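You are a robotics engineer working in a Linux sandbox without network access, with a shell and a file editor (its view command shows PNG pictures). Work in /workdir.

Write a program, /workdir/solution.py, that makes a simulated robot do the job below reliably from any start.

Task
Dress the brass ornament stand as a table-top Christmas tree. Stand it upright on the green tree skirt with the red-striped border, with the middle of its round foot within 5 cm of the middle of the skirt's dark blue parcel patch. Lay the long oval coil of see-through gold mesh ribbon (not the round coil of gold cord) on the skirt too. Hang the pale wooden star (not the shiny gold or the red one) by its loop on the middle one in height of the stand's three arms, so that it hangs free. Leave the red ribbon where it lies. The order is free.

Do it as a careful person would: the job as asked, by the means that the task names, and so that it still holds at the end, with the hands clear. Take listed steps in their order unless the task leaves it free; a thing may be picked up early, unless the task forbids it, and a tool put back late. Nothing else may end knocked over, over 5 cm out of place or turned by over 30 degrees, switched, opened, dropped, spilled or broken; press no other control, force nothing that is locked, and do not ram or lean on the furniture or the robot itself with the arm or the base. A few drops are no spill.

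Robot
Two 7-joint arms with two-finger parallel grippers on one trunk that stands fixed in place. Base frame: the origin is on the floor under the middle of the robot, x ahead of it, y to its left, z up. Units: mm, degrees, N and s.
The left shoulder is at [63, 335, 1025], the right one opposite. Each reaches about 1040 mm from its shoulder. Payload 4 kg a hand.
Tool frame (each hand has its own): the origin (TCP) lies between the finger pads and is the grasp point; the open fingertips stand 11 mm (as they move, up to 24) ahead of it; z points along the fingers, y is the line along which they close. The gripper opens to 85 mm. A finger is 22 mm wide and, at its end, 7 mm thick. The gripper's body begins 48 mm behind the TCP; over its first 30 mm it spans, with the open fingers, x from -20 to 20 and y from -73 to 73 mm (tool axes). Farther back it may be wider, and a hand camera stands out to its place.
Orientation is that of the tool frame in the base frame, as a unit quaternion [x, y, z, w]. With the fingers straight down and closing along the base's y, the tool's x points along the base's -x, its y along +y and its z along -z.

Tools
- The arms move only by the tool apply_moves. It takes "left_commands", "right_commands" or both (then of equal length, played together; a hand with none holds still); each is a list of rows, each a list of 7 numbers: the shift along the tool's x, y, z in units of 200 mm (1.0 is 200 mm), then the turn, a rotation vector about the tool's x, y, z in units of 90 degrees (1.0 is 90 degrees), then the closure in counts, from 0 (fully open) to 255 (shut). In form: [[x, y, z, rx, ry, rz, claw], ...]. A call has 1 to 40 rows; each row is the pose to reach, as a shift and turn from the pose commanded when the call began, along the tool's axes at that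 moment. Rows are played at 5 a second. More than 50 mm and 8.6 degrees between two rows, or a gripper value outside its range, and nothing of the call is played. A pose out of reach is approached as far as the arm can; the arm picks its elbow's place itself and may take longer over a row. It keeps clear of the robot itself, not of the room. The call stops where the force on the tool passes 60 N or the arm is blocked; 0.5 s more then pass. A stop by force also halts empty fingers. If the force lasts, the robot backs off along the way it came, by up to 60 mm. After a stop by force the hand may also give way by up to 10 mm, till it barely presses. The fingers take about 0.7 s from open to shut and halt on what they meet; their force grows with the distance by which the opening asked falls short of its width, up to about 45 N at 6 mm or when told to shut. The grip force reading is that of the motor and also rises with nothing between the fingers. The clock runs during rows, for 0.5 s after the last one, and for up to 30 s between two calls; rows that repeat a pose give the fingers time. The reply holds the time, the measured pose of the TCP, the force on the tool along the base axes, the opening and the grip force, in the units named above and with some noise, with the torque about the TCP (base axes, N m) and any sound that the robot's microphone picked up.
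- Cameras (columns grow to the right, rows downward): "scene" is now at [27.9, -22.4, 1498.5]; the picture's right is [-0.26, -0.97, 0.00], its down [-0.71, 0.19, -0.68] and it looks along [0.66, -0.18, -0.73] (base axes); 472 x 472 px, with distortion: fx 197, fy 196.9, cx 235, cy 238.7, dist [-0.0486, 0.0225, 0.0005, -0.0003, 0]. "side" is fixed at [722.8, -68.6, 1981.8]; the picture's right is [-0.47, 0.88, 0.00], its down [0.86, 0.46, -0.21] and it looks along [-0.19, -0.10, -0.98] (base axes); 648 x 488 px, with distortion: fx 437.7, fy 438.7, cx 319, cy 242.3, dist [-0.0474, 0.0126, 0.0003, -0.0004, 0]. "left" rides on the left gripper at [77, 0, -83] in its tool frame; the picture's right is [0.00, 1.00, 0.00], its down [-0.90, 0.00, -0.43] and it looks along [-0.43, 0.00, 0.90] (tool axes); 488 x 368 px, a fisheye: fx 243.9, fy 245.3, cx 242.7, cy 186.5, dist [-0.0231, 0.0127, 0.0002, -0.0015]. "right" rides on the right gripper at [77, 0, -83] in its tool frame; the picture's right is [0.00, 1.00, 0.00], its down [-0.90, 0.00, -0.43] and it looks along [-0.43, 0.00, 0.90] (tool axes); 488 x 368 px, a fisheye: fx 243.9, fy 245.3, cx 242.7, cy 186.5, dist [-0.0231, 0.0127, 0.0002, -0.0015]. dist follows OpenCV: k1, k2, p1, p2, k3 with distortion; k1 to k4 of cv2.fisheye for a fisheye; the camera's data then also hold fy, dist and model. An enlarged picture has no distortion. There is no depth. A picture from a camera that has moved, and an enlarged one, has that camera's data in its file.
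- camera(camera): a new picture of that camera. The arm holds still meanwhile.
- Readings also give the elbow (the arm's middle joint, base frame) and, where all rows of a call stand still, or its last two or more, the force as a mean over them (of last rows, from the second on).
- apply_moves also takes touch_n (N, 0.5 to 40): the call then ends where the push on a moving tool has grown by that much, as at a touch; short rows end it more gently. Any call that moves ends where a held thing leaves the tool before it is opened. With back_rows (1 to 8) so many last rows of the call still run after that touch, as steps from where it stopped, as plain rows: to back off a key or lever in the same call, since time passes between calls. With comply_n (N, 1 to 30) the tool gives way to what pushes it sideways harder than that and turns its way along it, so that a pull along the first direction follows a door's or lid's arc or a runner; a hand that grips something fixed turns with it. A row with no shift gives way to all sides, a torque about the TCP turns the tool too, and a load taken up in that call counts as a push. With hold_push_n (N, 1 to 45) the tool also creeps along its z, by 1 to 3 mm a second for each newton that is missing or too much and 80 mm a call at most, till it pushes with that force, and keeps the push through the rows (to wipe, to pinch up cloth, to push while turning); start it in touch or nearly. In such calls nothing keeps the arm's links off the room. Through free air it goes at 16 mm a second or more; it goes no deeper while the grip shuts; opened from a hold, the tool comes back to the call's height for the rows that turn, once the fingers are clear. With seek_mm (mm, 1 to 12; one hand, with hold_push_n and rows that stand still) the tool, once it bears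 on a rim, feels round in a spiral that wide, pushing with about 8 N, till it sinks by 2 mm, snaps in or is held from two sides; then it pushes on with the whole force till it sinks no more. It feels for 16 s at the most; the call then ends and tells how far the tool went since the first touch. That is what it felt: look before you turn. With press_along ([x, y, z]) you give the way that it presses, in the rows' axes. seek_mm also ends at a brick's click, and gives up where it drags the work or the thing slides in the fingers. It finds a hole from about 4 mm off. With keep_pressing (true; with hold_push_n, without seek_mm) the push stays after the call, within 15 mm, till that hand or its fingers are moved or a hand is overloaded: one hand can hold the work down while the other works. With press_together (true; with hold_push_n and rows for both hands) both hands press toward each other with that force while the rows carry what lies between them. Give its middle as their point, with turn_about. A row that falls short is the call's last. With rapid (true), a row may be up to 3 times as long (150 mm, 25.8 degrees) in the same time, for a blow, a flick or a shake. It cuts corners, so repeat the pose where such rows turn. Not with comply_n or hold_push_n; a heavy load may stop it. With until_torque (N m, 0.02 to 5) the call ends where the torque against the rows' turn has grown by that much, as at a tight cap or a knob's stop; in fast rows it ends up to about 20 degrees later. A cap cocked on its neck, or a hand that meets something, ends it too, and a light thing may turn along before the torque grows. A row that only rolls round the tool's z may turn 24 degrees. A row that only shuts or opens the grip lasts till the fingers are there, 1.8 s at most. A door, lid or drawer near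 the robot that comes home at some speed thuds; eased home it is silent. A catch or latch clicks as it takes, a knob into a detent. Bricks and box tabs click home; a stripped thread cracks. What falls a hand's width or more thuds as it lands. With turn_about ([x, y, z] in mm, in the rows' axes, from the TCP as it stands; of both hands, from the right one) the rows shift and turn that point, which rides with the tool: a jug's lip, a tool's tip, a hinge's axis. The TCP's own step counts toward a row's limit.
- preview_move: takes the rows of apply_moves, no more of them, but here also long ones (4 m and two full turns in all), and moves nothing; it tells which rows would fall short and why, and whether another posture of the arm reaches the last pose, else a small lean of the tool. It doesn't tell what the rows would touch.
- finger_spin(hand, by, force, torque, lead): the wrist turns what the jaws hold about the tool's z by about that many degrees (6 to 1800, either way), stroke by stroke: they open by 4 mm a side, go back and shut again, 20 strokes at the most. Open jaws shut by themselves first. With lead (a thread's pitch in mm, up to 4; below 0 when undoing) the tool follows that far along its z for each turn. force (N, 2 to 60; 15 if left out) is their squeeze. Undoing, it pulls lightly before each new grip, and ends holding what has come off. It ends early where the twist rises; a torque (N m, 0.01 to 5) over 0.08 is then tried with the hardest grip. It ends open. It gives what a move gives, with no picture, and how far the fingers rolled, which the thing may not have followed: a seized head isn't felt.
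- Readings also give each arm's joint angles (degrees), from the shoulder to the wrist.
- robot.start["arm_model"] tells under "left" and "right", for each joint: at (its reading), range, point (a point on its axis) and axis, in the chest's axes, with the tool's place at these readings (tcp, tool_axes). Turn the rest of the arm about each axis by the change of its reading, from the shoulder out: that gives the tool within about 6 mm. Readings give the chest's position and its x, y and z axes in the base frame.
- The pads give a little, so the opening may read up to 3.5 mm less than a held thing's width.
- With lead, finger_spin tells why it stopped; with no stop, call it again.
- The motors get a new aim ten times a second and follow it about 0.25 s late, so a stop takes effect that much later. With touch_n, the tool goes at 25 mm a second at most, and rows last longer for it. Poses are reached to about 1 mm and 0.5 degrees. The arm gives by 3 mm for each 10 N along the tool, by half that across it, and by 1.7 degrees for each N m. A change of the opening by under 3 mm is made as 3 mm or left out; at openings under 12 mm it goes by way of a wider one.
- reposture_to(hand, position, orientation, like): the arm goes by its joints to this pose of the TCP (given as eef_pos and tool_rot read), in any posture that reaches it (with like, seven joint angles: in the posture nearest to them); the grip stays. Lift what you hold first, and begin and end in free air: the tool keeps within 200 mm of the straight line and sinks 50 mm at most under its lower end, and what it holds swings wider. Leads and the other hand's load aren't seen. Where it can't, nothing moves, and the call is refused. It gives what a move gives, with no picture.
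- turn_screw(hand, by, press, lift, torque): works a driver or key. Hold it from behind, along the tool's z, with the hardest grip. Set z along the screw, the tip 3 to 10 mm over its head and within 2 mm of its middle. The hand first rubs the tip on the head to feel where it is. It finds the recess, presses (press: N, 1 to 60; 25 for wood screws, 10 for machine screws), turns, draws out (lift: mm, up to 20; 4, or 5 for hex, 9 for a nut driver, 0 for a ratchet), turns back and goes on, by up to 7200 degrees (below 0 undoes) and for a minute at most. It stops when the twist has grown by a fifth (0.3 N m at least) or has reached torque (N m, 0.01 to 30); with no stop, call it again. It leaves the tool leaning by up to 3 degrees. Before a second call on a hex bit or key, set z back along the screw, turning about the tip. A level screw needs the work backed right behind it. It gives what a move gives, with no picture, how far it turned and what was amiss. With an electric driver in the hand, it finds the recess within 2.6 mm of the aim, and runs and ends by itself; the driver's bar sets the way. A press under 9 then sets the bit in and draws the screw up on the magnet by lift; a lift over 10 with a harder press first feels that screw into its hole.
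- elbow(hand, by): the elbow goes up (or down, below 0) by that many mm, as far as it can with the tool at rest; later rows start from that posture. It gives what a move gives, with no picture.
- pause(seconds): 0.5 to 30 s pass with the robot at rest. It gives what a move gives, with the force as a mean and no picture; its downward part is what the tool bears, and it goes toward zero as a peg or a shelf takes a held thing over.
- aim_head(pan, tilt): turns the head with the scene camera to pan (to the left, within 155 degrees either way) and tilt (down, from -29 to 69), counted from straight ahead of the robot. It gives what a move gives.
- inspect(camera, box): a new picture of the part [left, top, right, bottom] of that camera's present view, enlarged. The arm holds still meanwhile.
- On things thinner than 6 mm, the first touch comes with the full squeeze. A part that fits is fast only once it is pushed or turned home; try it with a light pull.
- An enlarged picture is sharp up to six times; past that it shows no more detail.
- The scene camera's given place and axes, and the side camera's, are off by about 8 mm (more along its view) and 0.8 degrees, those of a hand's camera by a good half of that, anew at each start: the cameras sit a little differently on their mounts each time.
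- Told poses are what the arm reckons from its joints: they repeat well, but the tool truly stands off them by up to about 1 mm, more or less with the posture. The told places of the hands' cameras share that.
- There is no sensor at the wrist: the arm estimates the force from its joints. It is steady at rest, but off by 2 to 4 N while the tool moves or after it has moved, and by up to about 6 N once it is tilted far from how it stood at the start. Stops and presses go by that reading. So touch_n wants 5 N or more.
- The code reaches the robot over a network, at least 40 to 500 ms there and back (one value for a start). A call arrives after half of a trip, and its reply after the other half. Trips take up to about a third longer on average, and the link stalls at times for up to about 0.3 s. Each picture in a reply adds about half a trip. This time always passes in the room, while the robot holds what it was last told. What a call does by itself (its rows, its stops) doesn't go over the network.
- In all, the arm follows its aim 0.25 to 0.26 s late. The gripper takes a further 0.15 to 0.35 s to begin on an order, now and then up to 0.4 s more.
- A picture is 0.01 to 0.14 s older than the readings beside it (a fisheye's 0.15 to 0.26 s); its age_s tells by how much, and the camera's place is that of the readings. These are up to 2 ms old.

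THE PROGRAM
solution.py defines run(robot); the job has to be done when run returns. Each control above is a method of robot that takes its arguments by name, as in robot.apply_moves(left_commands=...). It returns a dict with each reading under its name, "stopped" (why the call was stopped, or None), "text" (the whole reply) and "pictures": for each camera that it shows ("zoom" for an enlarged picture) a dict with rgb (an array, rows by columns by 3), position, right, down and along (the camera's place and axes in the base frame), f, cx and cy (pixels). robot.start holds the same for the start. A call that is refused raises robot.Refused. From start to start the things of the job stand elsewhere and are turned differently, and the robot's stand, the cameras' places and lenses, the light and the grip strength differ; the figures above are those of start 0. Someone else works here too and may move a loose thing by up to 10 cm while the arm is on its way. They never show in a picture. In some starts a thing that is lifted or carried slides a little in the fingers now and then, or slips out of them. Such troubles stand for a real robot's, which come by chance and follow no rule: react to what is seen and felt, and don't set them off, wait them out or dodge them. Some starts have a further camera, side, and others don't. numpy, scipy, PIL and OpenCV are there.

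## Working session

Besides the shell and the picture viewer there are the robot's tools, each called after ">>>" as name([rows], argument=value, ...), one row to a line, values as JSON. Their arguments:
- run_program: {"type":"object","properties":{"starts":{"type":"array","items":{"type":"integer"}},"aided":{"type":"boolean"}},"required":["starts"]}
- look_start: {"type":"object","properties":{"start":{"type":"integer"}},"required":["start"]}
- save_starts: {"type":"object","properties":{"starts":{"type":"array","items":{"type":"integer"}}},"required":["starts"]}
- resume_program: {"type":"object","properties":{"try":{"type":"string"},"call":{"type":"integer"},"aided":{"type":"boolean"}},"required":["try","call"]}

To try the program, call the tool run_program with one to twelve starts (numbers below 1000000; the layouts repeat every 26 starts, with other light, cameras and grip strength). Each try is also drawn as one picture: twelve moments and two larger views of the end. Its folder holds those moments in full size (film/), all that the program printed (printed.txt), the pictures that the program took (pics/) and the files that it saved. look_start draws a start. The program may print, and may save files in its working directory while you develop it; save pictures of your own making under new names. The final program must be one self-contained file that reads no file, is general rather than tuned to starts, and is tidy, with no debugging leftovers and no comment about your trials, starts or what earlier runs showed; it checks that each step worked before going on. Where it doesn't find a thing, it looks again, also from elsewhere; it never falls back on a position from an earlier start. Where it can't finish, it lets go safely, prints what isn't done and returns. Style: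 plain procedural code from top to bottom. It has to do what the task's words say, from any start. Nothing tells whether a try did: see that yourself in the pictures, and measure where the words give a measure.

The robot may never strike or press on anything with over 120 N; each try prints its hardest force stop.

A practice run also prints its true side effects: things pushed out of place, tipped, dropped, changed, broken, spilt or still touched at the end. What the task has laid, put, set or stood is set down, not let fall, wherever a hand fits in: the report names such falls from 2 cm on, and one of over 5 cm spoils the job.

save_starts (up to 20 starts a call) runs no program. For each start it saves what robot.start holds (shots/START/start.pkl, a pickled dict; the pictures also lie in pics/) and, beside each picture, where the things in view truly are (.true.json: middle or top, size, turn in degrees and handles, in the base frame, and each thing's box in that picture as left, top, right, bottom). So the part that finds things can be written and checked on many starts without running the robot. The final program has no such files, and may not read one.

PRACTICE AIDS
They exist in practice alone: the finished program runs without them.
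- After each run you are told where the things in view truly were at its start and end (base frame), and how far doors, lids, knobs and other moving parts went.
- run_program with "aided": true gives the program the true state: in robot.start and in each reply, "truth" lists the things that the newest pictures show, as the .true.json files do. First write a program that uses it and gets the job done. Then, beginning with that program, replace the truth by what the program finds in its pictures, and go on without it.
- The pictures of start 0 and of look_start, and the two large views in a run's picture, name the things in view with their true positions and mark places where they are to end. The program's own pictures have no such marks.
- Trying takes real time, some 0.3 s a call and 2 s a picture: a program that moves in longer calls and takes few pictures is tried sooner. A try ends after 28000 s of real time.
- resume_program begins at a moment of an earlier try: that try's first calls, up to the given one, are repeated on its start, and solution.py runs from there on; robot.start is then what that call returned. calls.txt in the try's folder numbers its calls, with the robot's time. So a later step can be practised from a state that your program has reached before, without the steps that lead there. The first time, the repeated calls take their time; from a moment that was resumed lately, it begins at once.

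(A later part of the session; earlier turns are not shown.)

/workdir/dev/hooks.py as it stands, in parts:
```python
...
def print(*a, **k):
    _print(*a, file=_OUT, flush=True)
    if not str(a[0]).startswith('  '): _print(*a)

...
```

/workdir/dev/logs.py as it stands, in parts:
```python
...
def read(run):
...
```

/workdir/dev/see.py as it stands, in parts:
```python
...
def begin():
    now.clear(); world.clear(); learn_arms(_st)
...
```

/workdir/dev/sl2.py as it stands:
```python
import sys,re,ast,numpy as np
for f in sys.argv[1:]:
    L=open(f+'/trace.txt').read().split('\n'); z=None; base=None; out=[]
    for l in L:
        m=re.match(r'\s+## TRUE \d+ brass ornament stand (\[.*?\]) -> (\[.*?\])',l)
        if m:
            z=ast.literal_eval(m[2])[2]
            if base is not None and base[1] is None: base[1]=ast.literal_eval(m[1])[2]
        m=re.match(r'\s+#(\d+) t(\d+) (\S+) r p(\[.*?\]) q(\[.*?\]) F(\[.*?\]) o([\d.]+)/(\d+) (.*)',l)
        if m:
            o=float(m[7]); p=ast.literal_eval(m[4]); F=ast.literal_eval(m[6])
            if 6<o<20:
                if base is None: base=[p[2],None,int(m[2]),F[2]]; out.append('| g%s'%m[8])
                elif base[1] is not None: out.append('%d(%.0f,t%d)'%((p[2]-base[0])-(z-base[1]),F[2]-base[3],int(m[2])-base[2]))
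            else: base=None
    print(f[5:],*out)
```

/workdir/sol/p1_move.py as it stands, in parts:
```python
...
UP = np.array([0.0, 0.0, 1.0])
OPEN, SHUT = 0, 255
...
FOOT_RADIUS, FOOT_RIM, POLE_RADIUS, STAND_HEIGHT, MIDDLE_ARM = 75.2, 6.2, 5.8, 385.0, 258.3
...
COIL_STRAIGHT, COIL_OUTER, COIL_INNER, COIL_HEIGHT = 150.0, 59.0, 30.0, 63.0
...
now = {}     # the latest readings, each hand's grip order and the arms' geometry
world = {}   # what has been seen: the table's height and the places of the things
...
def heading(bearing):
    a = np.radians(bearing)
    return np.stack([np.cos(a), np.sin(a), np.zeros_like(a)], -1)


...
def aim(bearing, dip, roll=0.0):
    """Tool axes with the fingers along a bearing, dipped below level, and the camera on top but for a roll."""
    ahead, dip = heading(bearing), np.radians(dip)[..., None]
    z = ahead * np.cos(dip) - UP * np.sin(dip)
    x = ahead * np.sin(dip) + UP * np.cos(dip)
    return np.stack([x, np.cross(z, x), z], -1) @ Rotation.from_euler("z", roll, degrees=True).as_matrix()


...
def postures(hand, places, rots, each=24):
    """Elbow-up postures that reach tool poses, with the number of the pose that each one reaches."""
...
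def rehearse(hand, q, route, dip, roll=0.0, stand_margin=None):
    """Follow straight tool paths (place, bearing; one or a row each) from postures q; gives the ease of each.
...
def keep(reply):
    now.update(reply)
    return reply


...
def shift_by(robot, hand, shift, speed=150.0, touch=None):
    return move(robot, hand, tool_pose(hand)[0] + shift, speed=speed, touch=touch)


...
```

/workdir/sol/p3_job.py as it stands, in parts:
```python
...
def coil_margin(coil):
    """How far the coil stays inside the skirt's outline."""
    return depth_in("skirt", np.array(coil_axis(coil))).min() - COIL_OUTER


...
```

```bash
cd /workdir && python3 dev/sl2.py runs/01[2-5]_* 2>&1 | cut -c1-220; grep -n "carry_stand" -A40 runs/015_start59/trace.txt | cut -c1-200 | head -70
```

```text
012_start27 | g20 0(-10,t1) -1(-7,t10) -1(-6,t13) -1(-4,t17) | g19 0(-10,t1) -1(-10,t7) -2(-9,t8) -1(-5,t12)
012_start29 | g32 0(-10,t1) 6(-11,t8) 6(-11,t11) 5(-6,t14)
012_start32 | g24 0(-10,t2) 0(-5,t11) 0(-6,t14) 0(-1,t18)
012_start33 | g39 0(-8,t1) -1(-8,t10) 0(-8,t13) -3(-2,t17)
012_start34 | g40 0(-11,t1) 6(-8,t10) 6(-8,t13) 6(-6,t15) | g2
012_start35 | g35 0(-8,t1) -1(-7,t10) 0(-9,t11) 0(-8,t14) 0(-3,t17) | g35 0(-10,t1) -1(-9,t7) 0(-10,t8) 0(-5,t12)
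012_start36 | g31 0(-9,t1) 7(-6,t10) 7(-5,t14) 6(-1,t18)
012_start37 | g32 0(-8,t2) 13(-8,t11) 14(-8,t12) 14(-7,t15) 13(-4,t18) | g32 -1(-10,t2) 6(-9,t8) 5(-9,t10) 6(-5,t13)
012_start39 | g41 0(-9,t2) -1(-12,t11) 0(-10,t14) 0(-6,t18)
012_start42 | g41 0(-12,t1) 0(-9,t9) 1(-9,t13) 0(-4,t17) | g41 0(-9,t2) 0(-7,t7) -2(-7,t9) 0(-2,t12)
012_start43 | g44 0(-10,t1) -3(-6,t9) -2(-6,t12) -2(-2,t16)
012_start47 | g29 0(-10,t1) 0(-9,t10) 0(-10,t11) 0(-10,t13) 0(-5,t17)
013_start27 | g19 -1(-11,t1) 7(-10,t11) 6(-9,t14) 6(-2,t18) | g20 0(-11,t2) -1(-12,t8) -2(-12,t10) -1(-8,t13)
013_start34 | g41 -1(-9,t2) 6(-7,t10) 6(-6,t13) 6(-2,t16)
013_start36 | g31 -1(-9,t2) -1(-6,t11) -1(-6,t14) -1(-1,t19)
013_start48 | g24 0(-10,t2) 0(-11,t9) 7(-11,t12) 6(-8,t15)
014_start0 | g45 -1(-9,t2) -1(-10,t11) 0(-10,t12) 0(-9,t15) -1(-4,t19) | g45 -1(-8,t2) -3(-8,t6) | g44 -1(-5,t2) -2(1,t5) | g44 1(-8,t2) -2(-2,t5) | g44 0(-8,t2) -3(-8,t6) | g44 -1(-9,t3) -1(-8,t7) 0(-9,t8) -2(-4,t11) | 
014_start27 | g20 -1(-11,t2) -1(-9,t11) -1(-9,t12) -1(-8,t14) -1(-4,t19) | g20 -1(-10,t2) -1(-10,t8) 0(-11,t9) -1(-5,t14)
015_start52 | g34 -1(-9,t2) 0(-10,t11) -1(-10,t12) -1(-10,t15) -1(-5,t19) | g33 -1(-10,t2) 0(-11,t6) -2(-11,t7) -1(-7,t11)
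015_start53 | g34 -1(-10,t1) 0(-9,t11) 0(-8,t12) -1(-9,t14) -1(-4,t18) | g35 1(-11,t2) 0(-12,t6) -1(-11,t7) 0(-7,t11)
015_start54 | g38 -1(-10,t2) -1(-6,t11) -1(-6,t14) -1(-3,t19)
015_start55 | g20 0(-9,t2) 0(-5,t9) 0(-5,t12) 0(-1,t16)
015_start56 | g21 -1(-9,t2) 0(-10,t12) 0(-10,t13) -1(-9,t15) 0(-5,t20)
015_start57 | g23 1(-10,t2) 0(-10,t9) 0(-10,t12) 0(-6,t16)
015_start58 | g35 20(-9,t2) 94(-8,t11) 69(-4,t14) 69(-2,t16)
015_start59 | g42 0(-10,t2) 59(-10,t10) 59(24,t12) 60(-3,t15)
015_start60 | g35 0(-9,t2) -1(-6,t11) -1(-7,t13) -1(-1,t18)
015_start61 | g28 -1(-12,t2) 0(-10,t11) -1(-9,t12) 0(-9,t15) 7(-5,t19) | g29 -1(-10,t2) 0(-9,t5) -2(-9,t6) -1(-5,t10)
015_start62 | g37 0(-11,t2) 0(-9,t11) 0(-8,t13) -4(-9,t18)
015_start63 | g22 0(-11,t1) 0(-8,t11) 0(-10,t12) 0(-8,t14) 0(-4,t18)
57:  > carry_stand 
58-   #42 t131 repost r p[535, -112, 1297] q[-13, -8, -16, 104, -67, 38, 48] F[-3.2, -1.6, -2.7] o85.3/0  
59-   #43 t134 repost r p[441, 44, 1213] q[12, -6, -27, 118, -106, 7, 51] F[-2.6, -2.2, -0.1] o85.3/0  
60-   #44 t137 repost r p[593, -101, 968] q[28, 24, -10, 110, -107, -30, 40] F[-1.6, 1.6, -2.9] o85.3/0  
61-   #45 t139 repost r p[592, -256, 869] q[46, 54, 9, 101, -107, -66, 28] F[1.0, 2.2, 0.6] o85.3/0  
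62-    @ find_post [ 675.9 -375.3  762.6  110.1] 0.65 ok err [-1.5  0.6  2.6  1.1]
63-   #47 t142 apply_ r p[635, -320, 859] q[38, 56, 12, 101, -100, -59, 27] F[-1.7, 1.9, 0.6] o85.3/0  
64-    @ find_post [ 676.2 -375.3  762.6  110.1] 0.50 ok err [-1.2  0.5  2.6  1.1]
65-   #49 t147 apply_ r p[676, -375, 848] q[32, 58, 15, 98, -94, -54, 27] F[-1.4, 1.1, 1.3] o85.3/0  
66-   #50 t150 apply_ r p[676, -375, 848] q[32, 58, 15, 98, -94, -54, 27] F[-1.8, 0.5, 0.5] o11.6/42  
67-      ## TRUE 51 brass ornament stand [660.0, -374.0, 953.0] -> [661.0, -372.0, 982.0] -6.0 1
68-   #51 t152 apply_ r p[676, -375, 877] q[32, 55, 15, 99, -95, -54, 30] F[-1.7, 0.5, -9.7] o11.6/42  
69-      ## TRUE 52 brass ornament stand [661.0, -372.0, 982.0] -> [706.0, 142.0, 997.0] 131.0 1
70-      ## TRUE 52 gold wired mesh ribbon [693.0, -49.0, 806.0] -> [736.0, 156.0, 799.0] None None
71-   #52 t160 apply_ r p[695, 150, 951] q[11, 64, -16, 55, 115, -56, -71] F[-1.7, -4.2, -9.0] o11.6/42  
72-      ## TRUE 53 brass ornament stand [706.0, 142.0, 997.0] -> [708.0, 141.0, 964.0] 131.0 1
73-      ## TRUE 53 gold wired mesh ribbon [736.0, 156.0, 799.0] -> [738.0, 159.0, 785.0] None None
74-   #53 t162 apply_ r p[698, 151, 918] q[11, 68, -17, 55, 113, -55, -66] F[-3.6, -8.2, 24.6] o11.6/42  
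75-   #54 t165 apply_ r p[699, 151, 919] q[10, 68, -18, 55, 113, -54, -65] F[-1.7, -3.2, -2.1] o11.6/41 stopped in row 10 (right hand): the force on the tool changed by as much as was asked; the comma
76-   #55 t168 apply_ r p[699, 150, 919] q[10, 68, -18, 55, 113, -54, -65] F[-1.9, -2.2, -1.5] o85.3/0  
77-   #56 t171 apply_ r p[692, 5, 944] q[-4, 61, -17, 66, 116, -64, -60] F[0.7, -0.8, -1.4] o85.3/0  
78:  < carry_stand None t171
79-  > locate right stand 
80-   #57 t174 repost r p[655, -159, 1167] q[-12, 37, -4, 60, 122, -87, -84] F[-0.9, -1.3, -1.1] o85.3/0  
81-    @ find_stand [701.9 151.5 775.1 245. ] 0.44 ok err [ 4.4 -1.7  5.1 -1. ]
82-  < locate True t174
83-  < place_stand True t174
84-  > hang_star 
85-  > locate right star 
86-   #60 t180 repost r p[439, -178, 905] q[-1, 25, 0, 113, 140, -52, -58] F[0.6, -1.5, 0.1] o85.3/0  
87-    @ find_star [432.3 -82.  761.1 269.4   0.    0. ] 1.04 ok err [ 2.3 -2.   1.1 -0.6]
88-    @ find_star [432.3 -82.  760.8 269.2   0.    0. ] 1.01 ok err [ 2.3 -2.   0.8 -0.8]
89-  < locate True t180
90-  > pick_star [] 
91-   #65 t189 repost r p[161, 153, 1076] q[10, 32, -42, 125, 88, -54, -103] F[1.0, -2.5, -0.5] o85.3/0  
92-   #66 t192 repost r p[433, 121, 942] q[4, 37, -50, 112, 61, 4, -120] F[-0.6, -0.3, -2.1] o85.3/0  
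93-   #67 t196 repost r p[428, -83, 892] q[0, 40, -54, 99, 36, 60, -139] F[1.4, -0.1, 0.0] o85.3/0  
94-    @ find_star [429.3 -81.2 762.5 269.1   0.    0. ] 1.02 ok err [-0.7 -1.2  2.5 -0.9]
95-   #70 t201 apply_ r p[426, -83, 818] q[4, 45, -48, 104, 43, 50, -145] F[0.3, 0.8, -0.4] o85.3/0  
96-    @ find_star [430.4 -81.6 761.4 269.2   0.    0. ] 0.92 ok err [ 0.4 -1.6  1.4 -0.8]
97-   #72 t203 apply_ r p[426, -83, 797] q[5, 48, -46, 105, 46, 48, -147] F[0.0, 1.1, -1.0] o85.3/0  
98-   #73 t208 apply_ r p[427, -83, 771] q[6, 50, -43, 106, 48, 45, -149] F[0.9, 0.1, 0.5] o85.3/0 stopped in row 18 (right hand): the force on the tool changed by as much as was asked; the commanded 
99-   #74 t209 apply_ r p[426, -83, 775] q[6, 49, -44, 106, 47, 45, -149] F[0.8, 0.3, -1.5] o85.3/0  
100-   #75 t211 apply_ r p[426, -83, 775] q[6, 49, -44, 106, 47, 45, -149] F[0.5, 0.0, -1.3] o75.9/42  
101-      ## TRUE 76 wooden star ornament [430.0, -103.0, 764.0] -> [431.0, -103.0, 861.0] 180.0 87
102-   #76 t214 apply_ r p[427, -83, 872] q[2, 40, -51, 101, 37, 57, -140] F[1.3, 0.0, -3.6] o75.9/41  
103-  < pick_star (18.0, 90.0) t214
104-  > thread_star True 
105-      ## TRUE 77 wooden star ornament [431.0, -103.0, 861.0] -> [507.0, -246.0, 991.0] -177.0 73
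106-   #77 t217 repost r p[501, -224, 993] q[4, 17, -31, 105, 40, 56, -128] F[-1.5, 1.8, -1.5] o75.9/42  
107-      ## TRUE 78 wooden star ornament [507.0, -246.0, 991.0] -> [623.0, -160.0, 950.0] -137.0 72
108-   #78 t220 repost r p[604, -147, 952] q[4, 26, -24, 105, 46, 25, -96] F[-3.5, -1.1, -1.5] o75.9/42  
109-      ## TRUE 79 wooden star ornament [623.0, -160.0, 950.0] -> [684.0, -72.0, 943.0] -91.0 58
110-   #79 t222 repost r p[661, -73, 938] q[3, 34, -20, 106, 54, -6, -66] F[-1.8, -0.8, -2.4] o75.9/42  
111-      ## TRUE 80 wooden star ornament [684.0, -72.0, 943.0] -> [682.0, -6.0, 961.0] -48.0 33
112-   #80 t225 repost r p[667, -17, 947] q[1, 43, -15, 106, 60, -36, -33] F[-3.0, -3.3, -2.0] o75.9/42  
113-      ## TRUE 81 wooden star ornament [682.0, -6.0, 961.0] -> [637.0, 16.0, 999.0] -24.0 2
114-   #81 t228 repost r p[636, 2, 979] q[0, 51, -10, 106, 65, -67, 0] F[-1.9, -3.3, -1.8] o75.9/42  
115-  > thread_loop True 
116-    @ find_held_loop [55.2 14.9  8. ] 0.47 ok err 
117-    @ find_arms [700.2 153.1 773.1 245.4] 0.42 ok err [ 2.6 -0.1  3.1 -0.6]
118-      ## TRUE 84 wooden star ornament [637.0, 16.0, 998.0] -> [646.0, 40.0, 998.0] -24.0 2
```

View /workdir/runs/015_start59/film.png

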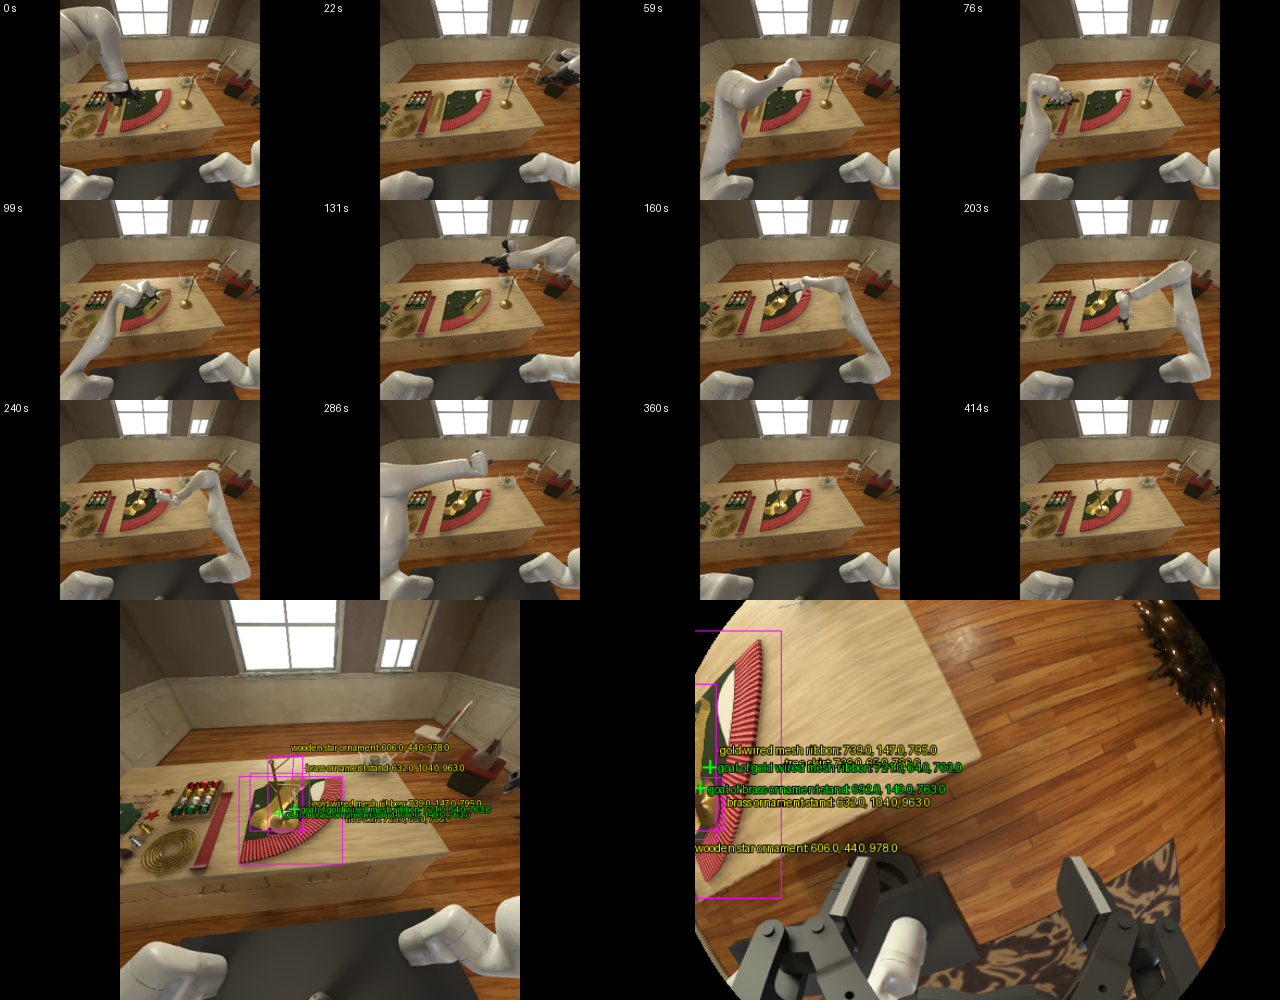

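```bash
cd /workdir && cat dev/see.py | head -60; cat dev/x1.py | head -40; grep -n "carry_ribbon" -A22 runs/015_start59/trace.txt | cut -c1-190 | head -30
```

```text
import sys; sys.path.insert(0,'/workdir/dev')
exec(open('/workdir/sol/p1_move.py').read()); exec(open('/workdir/sol/p2_see.py').read())
from logs import *
import glob, pickle, time
np.set_printoptions(precision=1, suppress=True, linewidth=220)
_src=open('/workdir/dev/core.py').read()
exec(_src[_src.index('def true_stand'):])
_st=pickle.load(open('/workdir/shots/0/start.pkl','rb'))
def begin():
    now.clear(); world.clear(); learn_arms(_st)
def dev(e):
    now.update(e['now']); p=dict(e['pic']); return develop(p,e['cam'])
def err(a,b):
    if a is None: return None
    d=np.array(a); d[:4]-=b; d[3]=wrap(d[3]); return d
def f2(s): return ' '.join('%.2f'%v for v in np.ravel(s))

LAST=[0]
def accepted(poses,scores,least):
    LAST[0]=scores[0]; return poses[0]
exec(open('/workdir/dev/see.py').read()); exec(open('/workdir/sol/p3_job.py').read())
L=read('runs/014_start0'); begin()
idx=[i for i,e in enumerate(L) if 'take_pole' in e['tag']][::2]
for i in idx[:2]:
    e=L[i-1]; now.update(e['now']); world.update(L[i]['world']); world['table']=float(world['table'])
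    spot=stand_spot(); stand=world['stand']; print('stand',stand,'spot',spot,'q',joints('right'))
    turns=np.arange(0.,360,10)
    _, index, ease = hang_postures(with_bearings(spot[None], turns))
    print('hang',[(int(t),int(ease[index==k].max(initial=0))) for k,t in enumerate(turns) if ease[index==k].max(initial=0)>0])
    takes = bearing_of(stand[:3] - shoulder("right")) + np.arange(-90.0, 91, 10)
    q, index = postures("right", stand_route(stand[:3], spot, takes, takes)[0][0], aim(takes, POLE_DIP), each=10)
    leaves = bearing_of(spot - shoulder("right")) + np.arange(-90.0, 91, 10)
    free = clearance("right", q, 0) > 8
    n=len(leaves)
    Q, T, V = np.repeat(q[free], n, axis=0), np.repeat(takes[index[free]], n), np.tile(leaves, free.sum())
    ease = rehearse("right", Q, stand_route(stand[:3], spot, T, V), POLE_DIP)
    print('leave',' '*9,*['%4d'%v for v in leaves])
    for t in takes: print('take %4d (%4d)'%(t,wrap(t+180-stand[3]-130)),*['%4d'%max(ease[(T==t)&(V==v)].max(initial=-9),-9) for v in leaves])
26:  > carry_ribbon {'wary': True}
27-   #21 t65 repost l p[838, 318, 1282] q[35, 34, 33, 72, 79, 31, -116] F[-1.8, 0.2, 1.2] o85.3/0  
28-   #22 t69 repost l p[804, 427, 1198] q[23, 28, 48, 80, 124, -23, -130] F[0.6, 0.9, 2.7] o85.3/0  
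29-   #23 t71 repost l p[754, 430, 891] q[10, 47, 38, 82, 124, -38, -131] F[-1.4, 1.5, 0.6] o85.3/0  
30-    @ coil check 0.17
31-   #25 t76 apply_ l p[754, 428, 800] q[6, 53, 30, 85, 114, -28, -119] F[-2.1, 2.7, 1.4] o85.3/0  
32-   #26 t79 apply_ l p[754, 428, 801] q[7, 54, 30, 85, 114, -29, -120] F[-1.3, 1.5, 1.5] o2.7/42  
33-      ## TRUE 27 gold wired mesh ribbon [708.0, 382.0, 792.0] -> [712.0, 386.0, 900.0] None None
34-   #27 t84 apply_ l p[754, 429, 941] q[12, 44, 42, 78, 128, -45, -136] F[-0.9, 2.3, -0.7] o2.7/42  
35-      ## TRUE 28 gold wired mesh ribbon [712.0, 386.0, 900.0] -> [660.0, -92.0, 903.0] None None
36-   #28 t92 apply_ l p[719, -87, 944] q[45, 53, 37, 56, 135, -52, -148] F[-2.3, 1.8, 0.7] o2.7/42  
37-      ## TRUE 29 gold wired mesh ribbon [660.0, -92.0, 903.0] -> [693.0, -48.0, 806.0] None None
38-   #29 t96 apply_ l p[757, -41, 811] q[37, 62, 28, 60, 130, -40, -135] F[-1.9, -0.8, 3.3] o2.7/41  
39-   #30 t99 apply_ l p[757, -41, 811] q[36, 62, 28, 60, 130, -40, -135] F[-2.1, 0.0, 1.6] o58.3/0  
40-   #31 t102 apply_ l p[756, -41, 931] q[38, 55, 35, 53, 134, -54, -143] F[-0.8, 2.7, -0.9] o58.3/0  
41-   #32 t104 apply_ l p[756, -41, 930] q[38, 55, 35, 53, 134, -54, -143] F[-0.5, 2.6, -0.9] o85.3/0  
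42:  < carry_ribbon None t104
43-  > locate left coil 
44-   #33 t108 repost l p[695, 186, 1075] q[-6, 51, 3, 38, 133, -97, -84] F[0.0, 3.3, 1.9] o85.3/0  
45-    @ find_coil [681.  -51.7 772.5 -39.4] 0.66 ok err 
46-  < locate True t108
47-  < lay_ribbon True t108
48-   #35 t113 repost l p[858, 352, 1353] q[-19, 37, 1, 50, 97, -52, -56] F[-1.6, 3.1, 3.3] o85.3/0  
49-   #36 t116 repost l p[743, 702, 1489] q[-31, 22, 0, 62, 59, -7, -26] F[-0.8, 0.4, 1.6] o85.3/0  
50-   #37 t120 repost l p[476, 816, 1343] q[-43, 8, -1, 75, 25, 37, 1] F[-0.9, -0.5, -0.6] o85.3/0  
51-   #38 t123 repost l p[313, 584, 1205] q[-54, -7, -1, 87, -10, 82, 28] F[-1.7, 0.2, 1.1] o85.3/0  
52-  > place_stand 
53-  > locate right stand 
54-   #39 t126 repost r p[466, -418, 1251] q[-38, -9, -5, 90, -28, 70, 46] F[-1.2, -3.3, -1.4] o85.3/0  
55-    @ find_stand [ 679.6 -376.2  757.6  110.1] 0.47 ok err [ 2.2 -0.4 -2.4  1.1]
```

View /workdir/start0/pics/000_side.png

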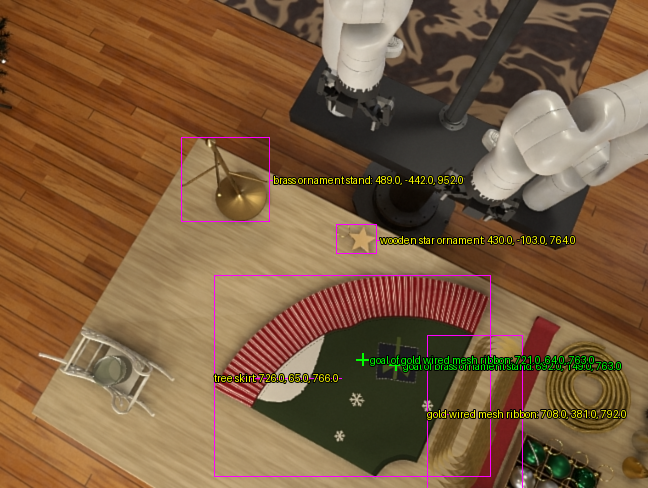

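```bash
cd /workdir && cat > dev/x2.py <<'EOF'
exec(open('/workdir/dev/see.py').read()); exec(open('/workdir/sol/p3_job.py').read())
L=read('runs/014_start0'); begin()
i=[i for i,e in enumerate(L) if 'carry_ribbon' in e['tag']][0]
now.update(L[i-1]['now']); W=dict(L[i]['world']); W['table']=float(W['table']); W['stand']=None
pts=now['left arm']['point']; print(np.linalg.norm(pts[3]-pts[1]),np.linalg.norm(pts[5]-pts[3]),np.linalg.norm(now['left arm']['tcp']-pts[5]))
print(W['patch'],W['coil']); print(W['skirt'].tolist())
def pinch(c,along,side): return c[:3]+along*heading(c[3])+side*43*heading(c[3]+90)+38*UP
for dx,dy in ((0,0),(50,-100),(-50,0),(50,0),(-50,-100)):
    d=np.array([dx,dy,0.]); world.update(W); world['patch']=W['patch']+d; world['skirt']=W['skirt']+d[:2]; world['coil']=W['coil']+np.r_[d,0]
    coil=world['coil']; print('shift',dx,dy)
    for bearing in (-60.,-65,-70,-75,-80,-90):
        beside = world["patch"] + (FOOT_RADIUS + COIL_OUTER + 16) * heading(bearing + 90)
        bed = max((np.r_[beside + t * heading(bearing), bearing] for t in range(-150, 200, 5)), key=coil_margin)
        out=[]
        for along,side in ((50,1),(0,1),(-50,1),(50,-1),(0,-1),(-50,-1)):
          o=[]
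          for dip in (35.,45.,55.):
            take,leave,left=pinch(coil,along,side),pinch(bed,along,side),side*heading(bed[3]+90)
            route=[(take + 90 * UP, coil[3]), (take, coil[3]), (take + 140 * UP, coil[3]),(leave + 135 * UP - 60 * left, bed[3]), (leave + 80 * UP - 50 * left, bed[3]), (leave, bed[3]),(leave + 120 * UP, bed[3])]
            q,_=postures('left',route[0][0],aim(coil[3],dip))
            o.append('%3d'%max(rehearse('left',q,route,dip).max(initial=-9),-9))
          out.append('/'.join(o))
        print('  ',bearing,bed[:2]-d[:2],'margin %.0f'%coil_margin(bed),' | '.join(out))
EOF
python3 dev/x2.py
```

```text
420.75268422760837 314.5012011946028 309.5001292407045
[686.6 153.4 773.2] [701.6 380.9 763.2   0.9]
[[966.5625, -196.5625], [956.5625, 218.4375], [881.5625, 298.4375], [516.5625, 303.4375], [416.5625, 303.4375], [416.5625, 228.4375], [426.5625, 178.4375], [436.5625, 143.4375], [441.5625, 128.4375], [461.5625, 78.4375], [486.5625, 28.4375], [526.5625, -31.5625], [546.5625, -56.5625], [601.5625, -111.5625], [651.5625, -151.5625], [686.5625, -171.5625], [746.5625, -201.5625], [781.5625, -216.5625], [811.5625, -226.5625], [831.5625, -231.5625], [881.5625, -241.5625], [916.5625, -246.5625], [941.5625, -246.5625], [966.5625, -241.5625]]
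shift 0 0
   -60.0 [864.1 146.3] margin -37  -9/ -9/ -9 |   9/ -9/ -9 |   9/  9/ -9 |  -9/ -9/ -9 |   9/ -9/ -9 |   9/ 21/ -9
   -65 [865.  126.3] margin -25  -9/ -9/ -9 |  -9/ -9/ -9 |   5/ -9/ -9 |  -9/ -9/ -9 |   9/ -9/ -9 |   9/  8/ -9
   -70 [863.6 106.1] margin -11  -9/ -9/ -9 |  -9/ -9/ -9 |  -9/ -9/ -9 |  -9/ -9/ -9 |  -9/ -9/ -9 |  -9/ -9/ -9
   -75 [860.1  86.1] margin 5  -9/ -9/ -9 |  -9/ -9/ -9 |  -9/ -9/ -9 |  -9/ -9/ -9 |  -9/ -9/ -9 |  -9/ -9/ -9
   -80 [854.5  66.3] margin 24  -9/ -9/ -9 |  -9/ -9/ -9 |  -9/ -9/ -9 |  -9/ -9/ -9 |  -9/ -9/ -9 |  -9/ -9/ -9
   -90 [836.8  33.4] margin 52  -9/ -9/ -9 |  -9/ -9/ -9 |  -9/ -9/ -9 |  -9/ -9/ -9 |  -9/ -9/ -9 |  -9/ -9/ -9
shift 50 -100
   -60.0 [864.1 146.3] margin -37  -9/ -9/ -9 |  -9/ -9/ -9 |  -9/ -9/ -9 |  -9/ -9/ -9 |  -9/ -9/ -9 |  -9/ -9/ -9
   -65 [865.  126.3] margin -25  -9/ -9/ -9 |  -9/ -9/ -9 |  -9/ -9/ -9 |  -9/ -9/ -9 |  -9/ -9/ -9 |  -9/ -9/ -9
   -70 [863.6 106.1] margin -11  -9/ -9/ -9 |  -9/ -9/ -9 |  -9/ -9/ -9 |  -9/ -9/ -9 |  -9/ -9/ -9 |  -9/ -9/ -9
   -75 [860.1  86.1] margin 5  -9/ -9/ -9 |  -9/ -9/ -9 |  -9/ -9/ -9 |  -9/ -9/ -9 |  -9/ -9/ -9 |  -9/ -9/ -9
   -80 [854.5  66.3] margin 24  -9/ -9/ -9 |  -9/ -9/ -9 |  -9/ -9/ -9 |  -9/ -9/ -9 |  -9/ -9/ -9 |  -9/ -9/ -9
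   -90 [836.8  33.4] margin 52  -9/ -9/ -9 |  -9/ -9/ -9 |  -9/ -9/ -9 |  -9/ -9/ -9 |  -9/ -9/ -9 |  -9/ -9/ -9
shift -50 0
   -60.0 [864.1 146.3] margin -37   9/ 11/ -9 |   9/ 23/  9 |   9/ 15/ 23 |   9/ 22/ -9 |   9/ 22/ 20 |   7/ 13/ 21
   -65 [865.  126.3] margin -25   9/ -6/ -9 |   9/ 15/ -9 |   9/ 15/ 12 |   9/ 14/ -9 |   9/ 22/ 11 |   7/ 13/ 21
   -70 [863.6 106.1] margin -11   1/ -9/ -9 |   9/  0/ -9 |   9/ 14/ -5 |   9/ -9/ -9 |   9/ 17/ -9 |   7/ 13/ 14
   -75 [860.1  86.1] margin 5  -9/ -9/ -9 |   0/ -9/ -9 |   9/ -4/ -9 |   8/ -9/ -9 |   9/  6/ -9 |   8/ 13/ -9
   -80 [854.5  66.3] margin 24  -9/ -9/ -9 |  -9/ -9/ -9 |  -9/ -9/ -9 |  -9/ -9/ -9 |  -9/ -9/ -9 |  -9/ -9/ -9
   -90 [836.8  33.4] margin 52  -9/ -9/ -9 |  -9/ -9/ -9 |  -9/ -9/ -9 |  -9/ -9/ -9 |  -9/ -9/ -9 |  -9/ -9/ -9
shift 50 0
   -60.0 [864.1 146.3] margin -37  -9/ -9/ -9 |  -9/ -9/ -9 |  -9/ -9/ -9 |  -9/ -9/ -9 |  -9/ -9/ -9 |  -9/ -9/ -9
   -65 [865.  126.3] margin -25  -9/ -9/ -9 |  -9/ -9/ -9 |  -9/ -9/ -9 |  -9/ -9/ -9 |  -9/ -9/ -9 |  -9/ -9/ -9
   -70 [863.6 106.1] margin -11  -9/ -9/ -9 |  -9/ -9/ -9 |  -9/ -9/ -9 |  -9/ -9/ -9 |  -9/ -9/ -9 |  -9/ -9/ -9
   -75 [860.1  86.1] margin 5  -9/ -9/ -9 |  -9/ -9/ -9 |  -9/ -9/ -9 |  -9/ -9/ -9 |  -9/ -9/ -9 |  -9/ -9/ -9
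   -80 [854.5  66.3] margin 24  -9/ -9/ -9 |  -9/ -9/ -9 |  -9/ -9/ -9 |  -9/ -9/ -9 |  -9/ -9/ -9 |  -9/ -9/ -9
   -90 [836.8  33.4] margin 52  -9/ -9/ -9 |  -9/ -9/ -9 |  -9/ -9/ -9 |  -9/ -9/ -9 |  -9/ -9/ -9 |  -9/ -9/ -9
shift -50 -100
   -60.0 [864.1 146.3] margin -37   9/  3/ -9 |   9/ 22/  1 |   7/ 13/ 21 |   9/ 16/ -9 |   9/ 23/ 12 |   9/ 15/ 25
   -65 [865.  126.3] margin -25   9/ -9/ -9 |   9/ 11/ -9 |   7/ 13/  9 |   9/ -9/ -9 |   9/ 22/ -9 |   9/ 15/ 18
   -70 [863.6 106.1] margin -11  -9/ -9/ -9 |   9/ -9/ -9 |   7/ 12/ -9 |   9/ -9/ -9 |   9/ 11/ -9 |   9/ 15/  6
   -75 [860.1  86.1] margin 5  -9/ -9/ -9 |  -9/ -9/ -9 |   7/ -9/ -9 |  -9/ -9/ -9 |   9/ -9/ -9 |   9/ 13/ -9
   -80 [854.5  66.3] margin 24  -9/ -9/ -9 |  -9/ -9/ -9 |  -9/ -9/ -9 |  -9/ -9/ -9 |  -9/ -9/ -9 |  -9/ -9/ -9
   -90 [836.8  33.4] margin 52  -9/ -9/ -9 |  -9/ -9/ -9 |  -9/ -9/ -9 |  -9/ -9/ -9 |  -9/ -9/ -9 |  -9/ -9/ -9
```

```bash
cd /workdir && grep -n "carry_stand" -A22 runs/015_start58/trace.txt | cut -c1-190 | head -26; sed -n 44,58p runs/015_start58/calls.txt | cut -c1-150; sed -n 48,54p runs/015_start59/calls.txt | cut -c1-150; cat runs/015_start58/printed.txt | tail -12 | cut -c1-600
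```

```text
63:  > carry_stand 
64-   #47 t134 repost r p[400, -326, 1175] q[12, -13, 0, 99, 14, 72, -39] F[-2.0, 1.7, 0.0] o85.1/0  
65-   #48 t137 repost r p[445, -239, 1088] q[29, 7, -2, 95, 23, 75, -74] F[-1.4, -0.5, 1.2] o85.1/0  
66-   #49 t139 repost r p[485, -256, 968] q[39, 32, 6, 93, 35, 78, -110] F[-0.2, -0.3, 2.7] o85.1/0  
67-   #50 t142 repost r p[510, -272, 871] q[48, 58, 12, 90, 47, 80, -147] F[-0.6, -0.5, 3.3] o85.1/0  
68-    @ find_post [ 536.1 -417.1  762.6  174.1] 0.92 ok err [ 0.4  0.8  2.6 -0.9]
69-   #52 t145 apply_ r p[523, -350, 860] q[42, 57, 16, 98, 52, 70, -149] F[0.0, -1.1, 3.6] o85.1/0  
70-    @ find_post [ 536.  -417.8  763.   174.1] 0.78 ok err [ 0.2  0.   3.  -0.9]
71-   #54 t150 apply_ r p[537, -417, 848] q[37, 58, 18, 102, 58, 63, -151] F[-1.4, -0.6, 2.0] o85.1/0  
72-   #55 t152 apply_ r p[536, -417, 848] q[37, 58, 18, 102, 58, 63, -151] F[-2.6, -0.9, 2.0] o11.5/35  
73-      ## TRUE 56 brass ornament stand [528.0, -433.0, 952.0] -> [528.0, -432.0, 962.0] 60.0 0
74-   #56 t154 apply_ r p[537, -418, 878] q[37, 54, 19, 103, 58, 64, -148] F[-0.8, 0.0, -7.0] o11.5/35  
75-      ## TRUE 57 brass ornament stand [528.0, -432.0, 962.0] -> [762.0, 149.0, 956.0] 132.0 0
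76-      ## TRUE 57 tree skirt [776.0, 65.0, 766.0] -> [817.0, 198.0, 772.0] None None
77-      ## TRUE 57 gold wired mesh ribbon [749.0, -47.0, 805.0] -> [853.0, 160.0, 813.0] None None
78-   #57 t163 apply_ r p[748, 162, 946] q[54, 63, 6, 56, 79, 48, -110] F[-1.1, 0.4, -6.4] o11.5/35  
79-      ## TRUE 58 brass ornament stand [762.0, 149.0, 956.0] -> [764.0, 159.0, 955.0] 132.0 1
80-      ## TRUE 58 gold wired mesh ribbon [853.0, 160.0, 813.0] -> [855.0, 163.0, 814.0] None None
81-   #58 t166 apply_ r p[748, 173, 920] q[55, 67, 7, 55, 84, 48, -117] F[-1.8, 2.3, -2.4] o11.5/35 stopped in row 8 (right hand): the arm was blocked; the commanded pose is now the measured
82-   #59 t168 apply_ r p[748, 173, 920] q[55, 67, 7, 55, 84, 48, -117] F[-2.0, 2.5, -0.3] o11.5/35 stopped in row 8 (right hand): the force on the tool changed by as much as was asked; the 
83-   #60 t171 apply_ r p[748, 172, 920] q[56, 67, 7, 55, 84, 48, -117] F[-1.7, 2.8, 0.1] o85.1/0  
84-   #61 t174 apply_ r p[602, 182, 947] q[68, 56, 8, 76, 84, 56, -128] F[-1.7, 2.9, -1.2] o85.1/0  
85:  < carry_stand None t174
86-  > locate right stand 
87-   #62 t177 repost r p[700, 96, 1349] q[44, 25, -2, 77, 112, 33, -123] F[-2.4, 2.0, -1.0] o85.1/0  
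88-   #63 t180 repost r p[678, 74, 1311] q[33, 18, 3, 81, 122, -8, -121] F[-1.5, 2.6, -0.8] o85.1/0  
44 129.2 s reposture_to
45 129.4 s camera
46 129.8 s inspect
47 134.0 s reposture_to
48 136.7 s reposture_to
49 139.4 s reposture_to
50 142.2 s reposture_to
51 142.4 s camera
52 145.0 s apply_moves
53 145.2 s camera
54 149.8 s apply_moves
55 152.3 s apply_moves
56 154.2 s apply_moves
57 162.9 s apply_moves
58 165.8 s apply_moves
48 142.7 s camera
49 147.2 s apply_moves
50 149.9 s apply_moves
51 151.9 s apply_moves
52 159.8 s apply_moves
53 162.3 s apply_moves
54 165.0 s apply_moves
Not done: the mesh ribbon is not on the skirt
cpu 48 s
```

```bash
cd /workdir && cat > dev/exp1.py <<'EOF'
def run(robot):
    now.clear(); world.clear(); keep(robot.start)
    now["left grip"] = OPEN; now["right grip"] = SHUT
    def tell(tag):
        t = [t for t in now.get('truth', []) if 'stand' in t['name']]
        print(tag, 't%.1f' % now['t'], np.round(now['right_eef_pos']), now['right_contact_force'], now['right_ft_torque'], now['right_opening'], list(now.get('pictures', {})), t and (t[0]['centre'], t[0].get('tilt'), t[0].get('yaw')))
    tell('start')
    for k in range(3):
        shift_by(robot, 'right', 12 * UP, speed=40); tell('up')
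    for k in range(8):
        shift_by(robot, 'right', np.array([12, 12, 8.]), speed=80); tell('side')
        keep(robot.camera(camera='right')); tell('   pic')
EOF
cat sol/p1_move.py dev/exp1.py > solution.py
```

```text
(no output)
```

>>> resume_program(try="015_start58", call=55, aided=true)

```text
start 58: the program ran to its end; ended at 168 s after 19 calls; force stops 0; side effects: ornament stand is still touched; picture: runs/016_start58/film.png
truly, at the start (base frame, mm): brass ornament stand middle [527.0, -433.0, 952.0], turned 60.0 degrees; tree skirt middle [776.0, 65.0, 766.0], its own corners [[629.0, -86.0, 771.0], [630.0, -86.0, 776.0], [629.0, -86.0, 762.0], [629.0, -86.0, 767.0]], 26% lying open; gold wired mesh ribbon middle [758.0, 381.0, 792.0], its own corners [[620.0, 375.0, 760.0], [620.0, 375.0, 823.0], [781.0, 442.0, 823.0], [781.0, 442.0, 760.0]], 14% lying open; wooden star ornament middle [480.0, -103.0, 764.0], turned 180.0 degrees; middle arm of the stand top [466.0, -412.0, 1022.0], turned -95.0 degrees
truly, at the end (base frame, mm): brass ornament stand middle [624.0, -335.0, 1039.0], turned 60.0 degrees; tree skirt middle [776.0, 65.0, 766.0], its own corners [[629.0, -86.0, 771.0], [630.0, -86.0, 776.0], [629.0, -86.0, 762.0], [629.0, -86.0, 767.0]], 26% lying open; gold wired mesh ribbon middle [749.0, -47.0, 805.0], its own corners [[655.0, 51.0, 773.0], [652.0, 48.0, 835.0], [802.0, -20.0, 833.0], [798.0, -26.0, 771.0]], 16% lying open; wooden star ornament middle [480.0, -103.0, 764.0], turned 180.0 degrees; middle arm of the stand top [563.0, -314.0, 1109.0], turned -95.0 degrees
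truly, parts that move: right back drawer slides from 0 (shut) to 320 (open) mm: 0 at the start, 0 to 0 on the way, 0 at the end
start t152.3 [ 536. -417.  848.] [-2.6, -0.9, 2.0] [0.12, -0.45, 0.23] 11.5 [] ([528.0, -433.0, 952.0], 0, 60.0)
up t153.8 [ 537. -417.  861.] [-1.1, -1.0, 3.8] [0.22, -0.51, 0.16] 11.5 [] ([528.0, -432.0, 952.0], 0, 60.0)
up t155.1 [ 537. -417.  871.] [-0.2, -1.9, -8.2] [0.05, -0.43, 0.07] 11.5 [] ([528.0, -432.0, 963.0], 0, 60.0)
up t156.4 [ 537. -417.  884.] [-1.7, -1.7, -8.7] [-0.01, -0.61, 0.08] 11.5 [] ([528.0, -432.0, 975.0], 0, 60.0)
side t157.5 [ 549. -406.  892.] [0.1, -0.9, -7.3] [0.06, -0.47, -0.12] 11.5 [] ([541.0, -420.0, 984.0], 0, 60.0)
   pic t157.5 [ 549. -406.  892.] [0.1, -0.9, -7.3] [0.06, -0.47, -0.12] 11.5 ['right'] ([540.0, -420.0, 984.0], 0, 60.0)
side t159.0 [ 561. -393.  900.] [-1.1, -1.1, -7.0] [0.12, -0.5, 0.08] 11.5 [] ([552.0, -408.0, 992.0], 0, 60.0)
   pic t159.0 [ 561. -393.  900.] [-1.1, -1.1, -7.0] [0.12, -0.5, 0.08] 11.5 ['right'] ([552.0, -408.0, 992.0], 0, 60.0)
side t160.4 [ 574. -381.  908.] [-0.3, 0.3, -6.5] [0.13, -0.4, 0.14] 11.5 [] ([565.0, -395.0, 1000.0], 0, 60.0)
   pic t160.4 [ 574. -381.  908.] [-0.3, 0.3, -6.5] [0.13, -0.4, 0.14] 11.5 ['right'] ([565.0, -395.0, 1000.0], 0, 60.0)
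side t161.9 [ 585. -370.  915.] [-1.2, -0.5, -6.5] [0.29, -0.42, 0.31] 11.5 [] ([576.0, -384.0, 1007.0], 0, 60.0)
   pic t161.9 [ 585. -370.  915.] [-1.2, -0.5, -6.5] [0.29, -0.42, 0.31] 11.5 ['right'] ([576.0, -384.0, 1007.0], 0, 60.0)
side t163.3 [ 597. -357.  924.] [-1.6, -2.2, -7.3] [0.35, -0.41, 0.35] 11.5 [] ([588.0, -372.0, 1016.0], 0, 60.0)
   pic t163.3 [ 597. -357.  924.] [-1.6, -2.2, -7.3] [0.35, -0.41, 0.35] 11.5 ['right'] ([588.0, -372.0, 1016.0], 0, 60.0)
side t164.8 [ 609. -345.  932.] [-0.2, -0.5, -7.6] [0.15, -0.31, 0.17] 11.5 [] ([600.0, -360.0, 1024.0], 0, 60.0)
   pic t164.8 [ 609. -345.  932.] [-0.2, -0.5, -7.6] [0.15, -0.31, 0.17] 11.5 ['right'] ([600.0, -360.0, 1024.0], 0, 60.0)
side t166.2 [ 620. -333.  940.] [-1.0, -0.7, -7.2] [0.01, -0.53, 0.25] 11.5 [] ([612.0, -348.0, 1031.0], 0, 60.0)
   pic t166.2 [ 620. -333.  940.] [-1.0, -0.7, -7.2] [0.01, -0.53, 0.25] 11.5 ['right'] ([612.0, -348.0, 1032.0], 0, 60.0)
side t167.6 [ 633. -322.  947.] [-2.2, -0.3, -5.9] [0.24, -0.54, 0.4] 11.5 [] ([624.0, -336.0, 1039.0], 0, 60.0)
   pic t167.6 [ 633. -322.  947.] [-2.2, -0.3, -5.9] [0.24, -0.54, 0.4] 11.5 ['right'] ([624.0, -335.0, 1039.0], 0, 60.0)
```

```bash
cd /workdir && ls runs/016_start58/pics | tail -20; python3 -c "
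from PIL import Image; import glob
f=sorted(glob.glob('runs/016_start58/pics/*right.png'))[-8:]
im=Image.new('RGB',(976,368))
for i,k in enumerate((0,7)): im.paste(Image.open(f[k]),(488*i,0))
im.save('view/a.png')"
```

```text
082_right.json
082_right.png
085_right.json
085_right.png
087_right.json
087_right.png
089_right.json
089_right.png
091_right.json
091_right.png
093_right.json
093_right.png
096_right.json
096_right.png
098_right.json
098_right.png
```

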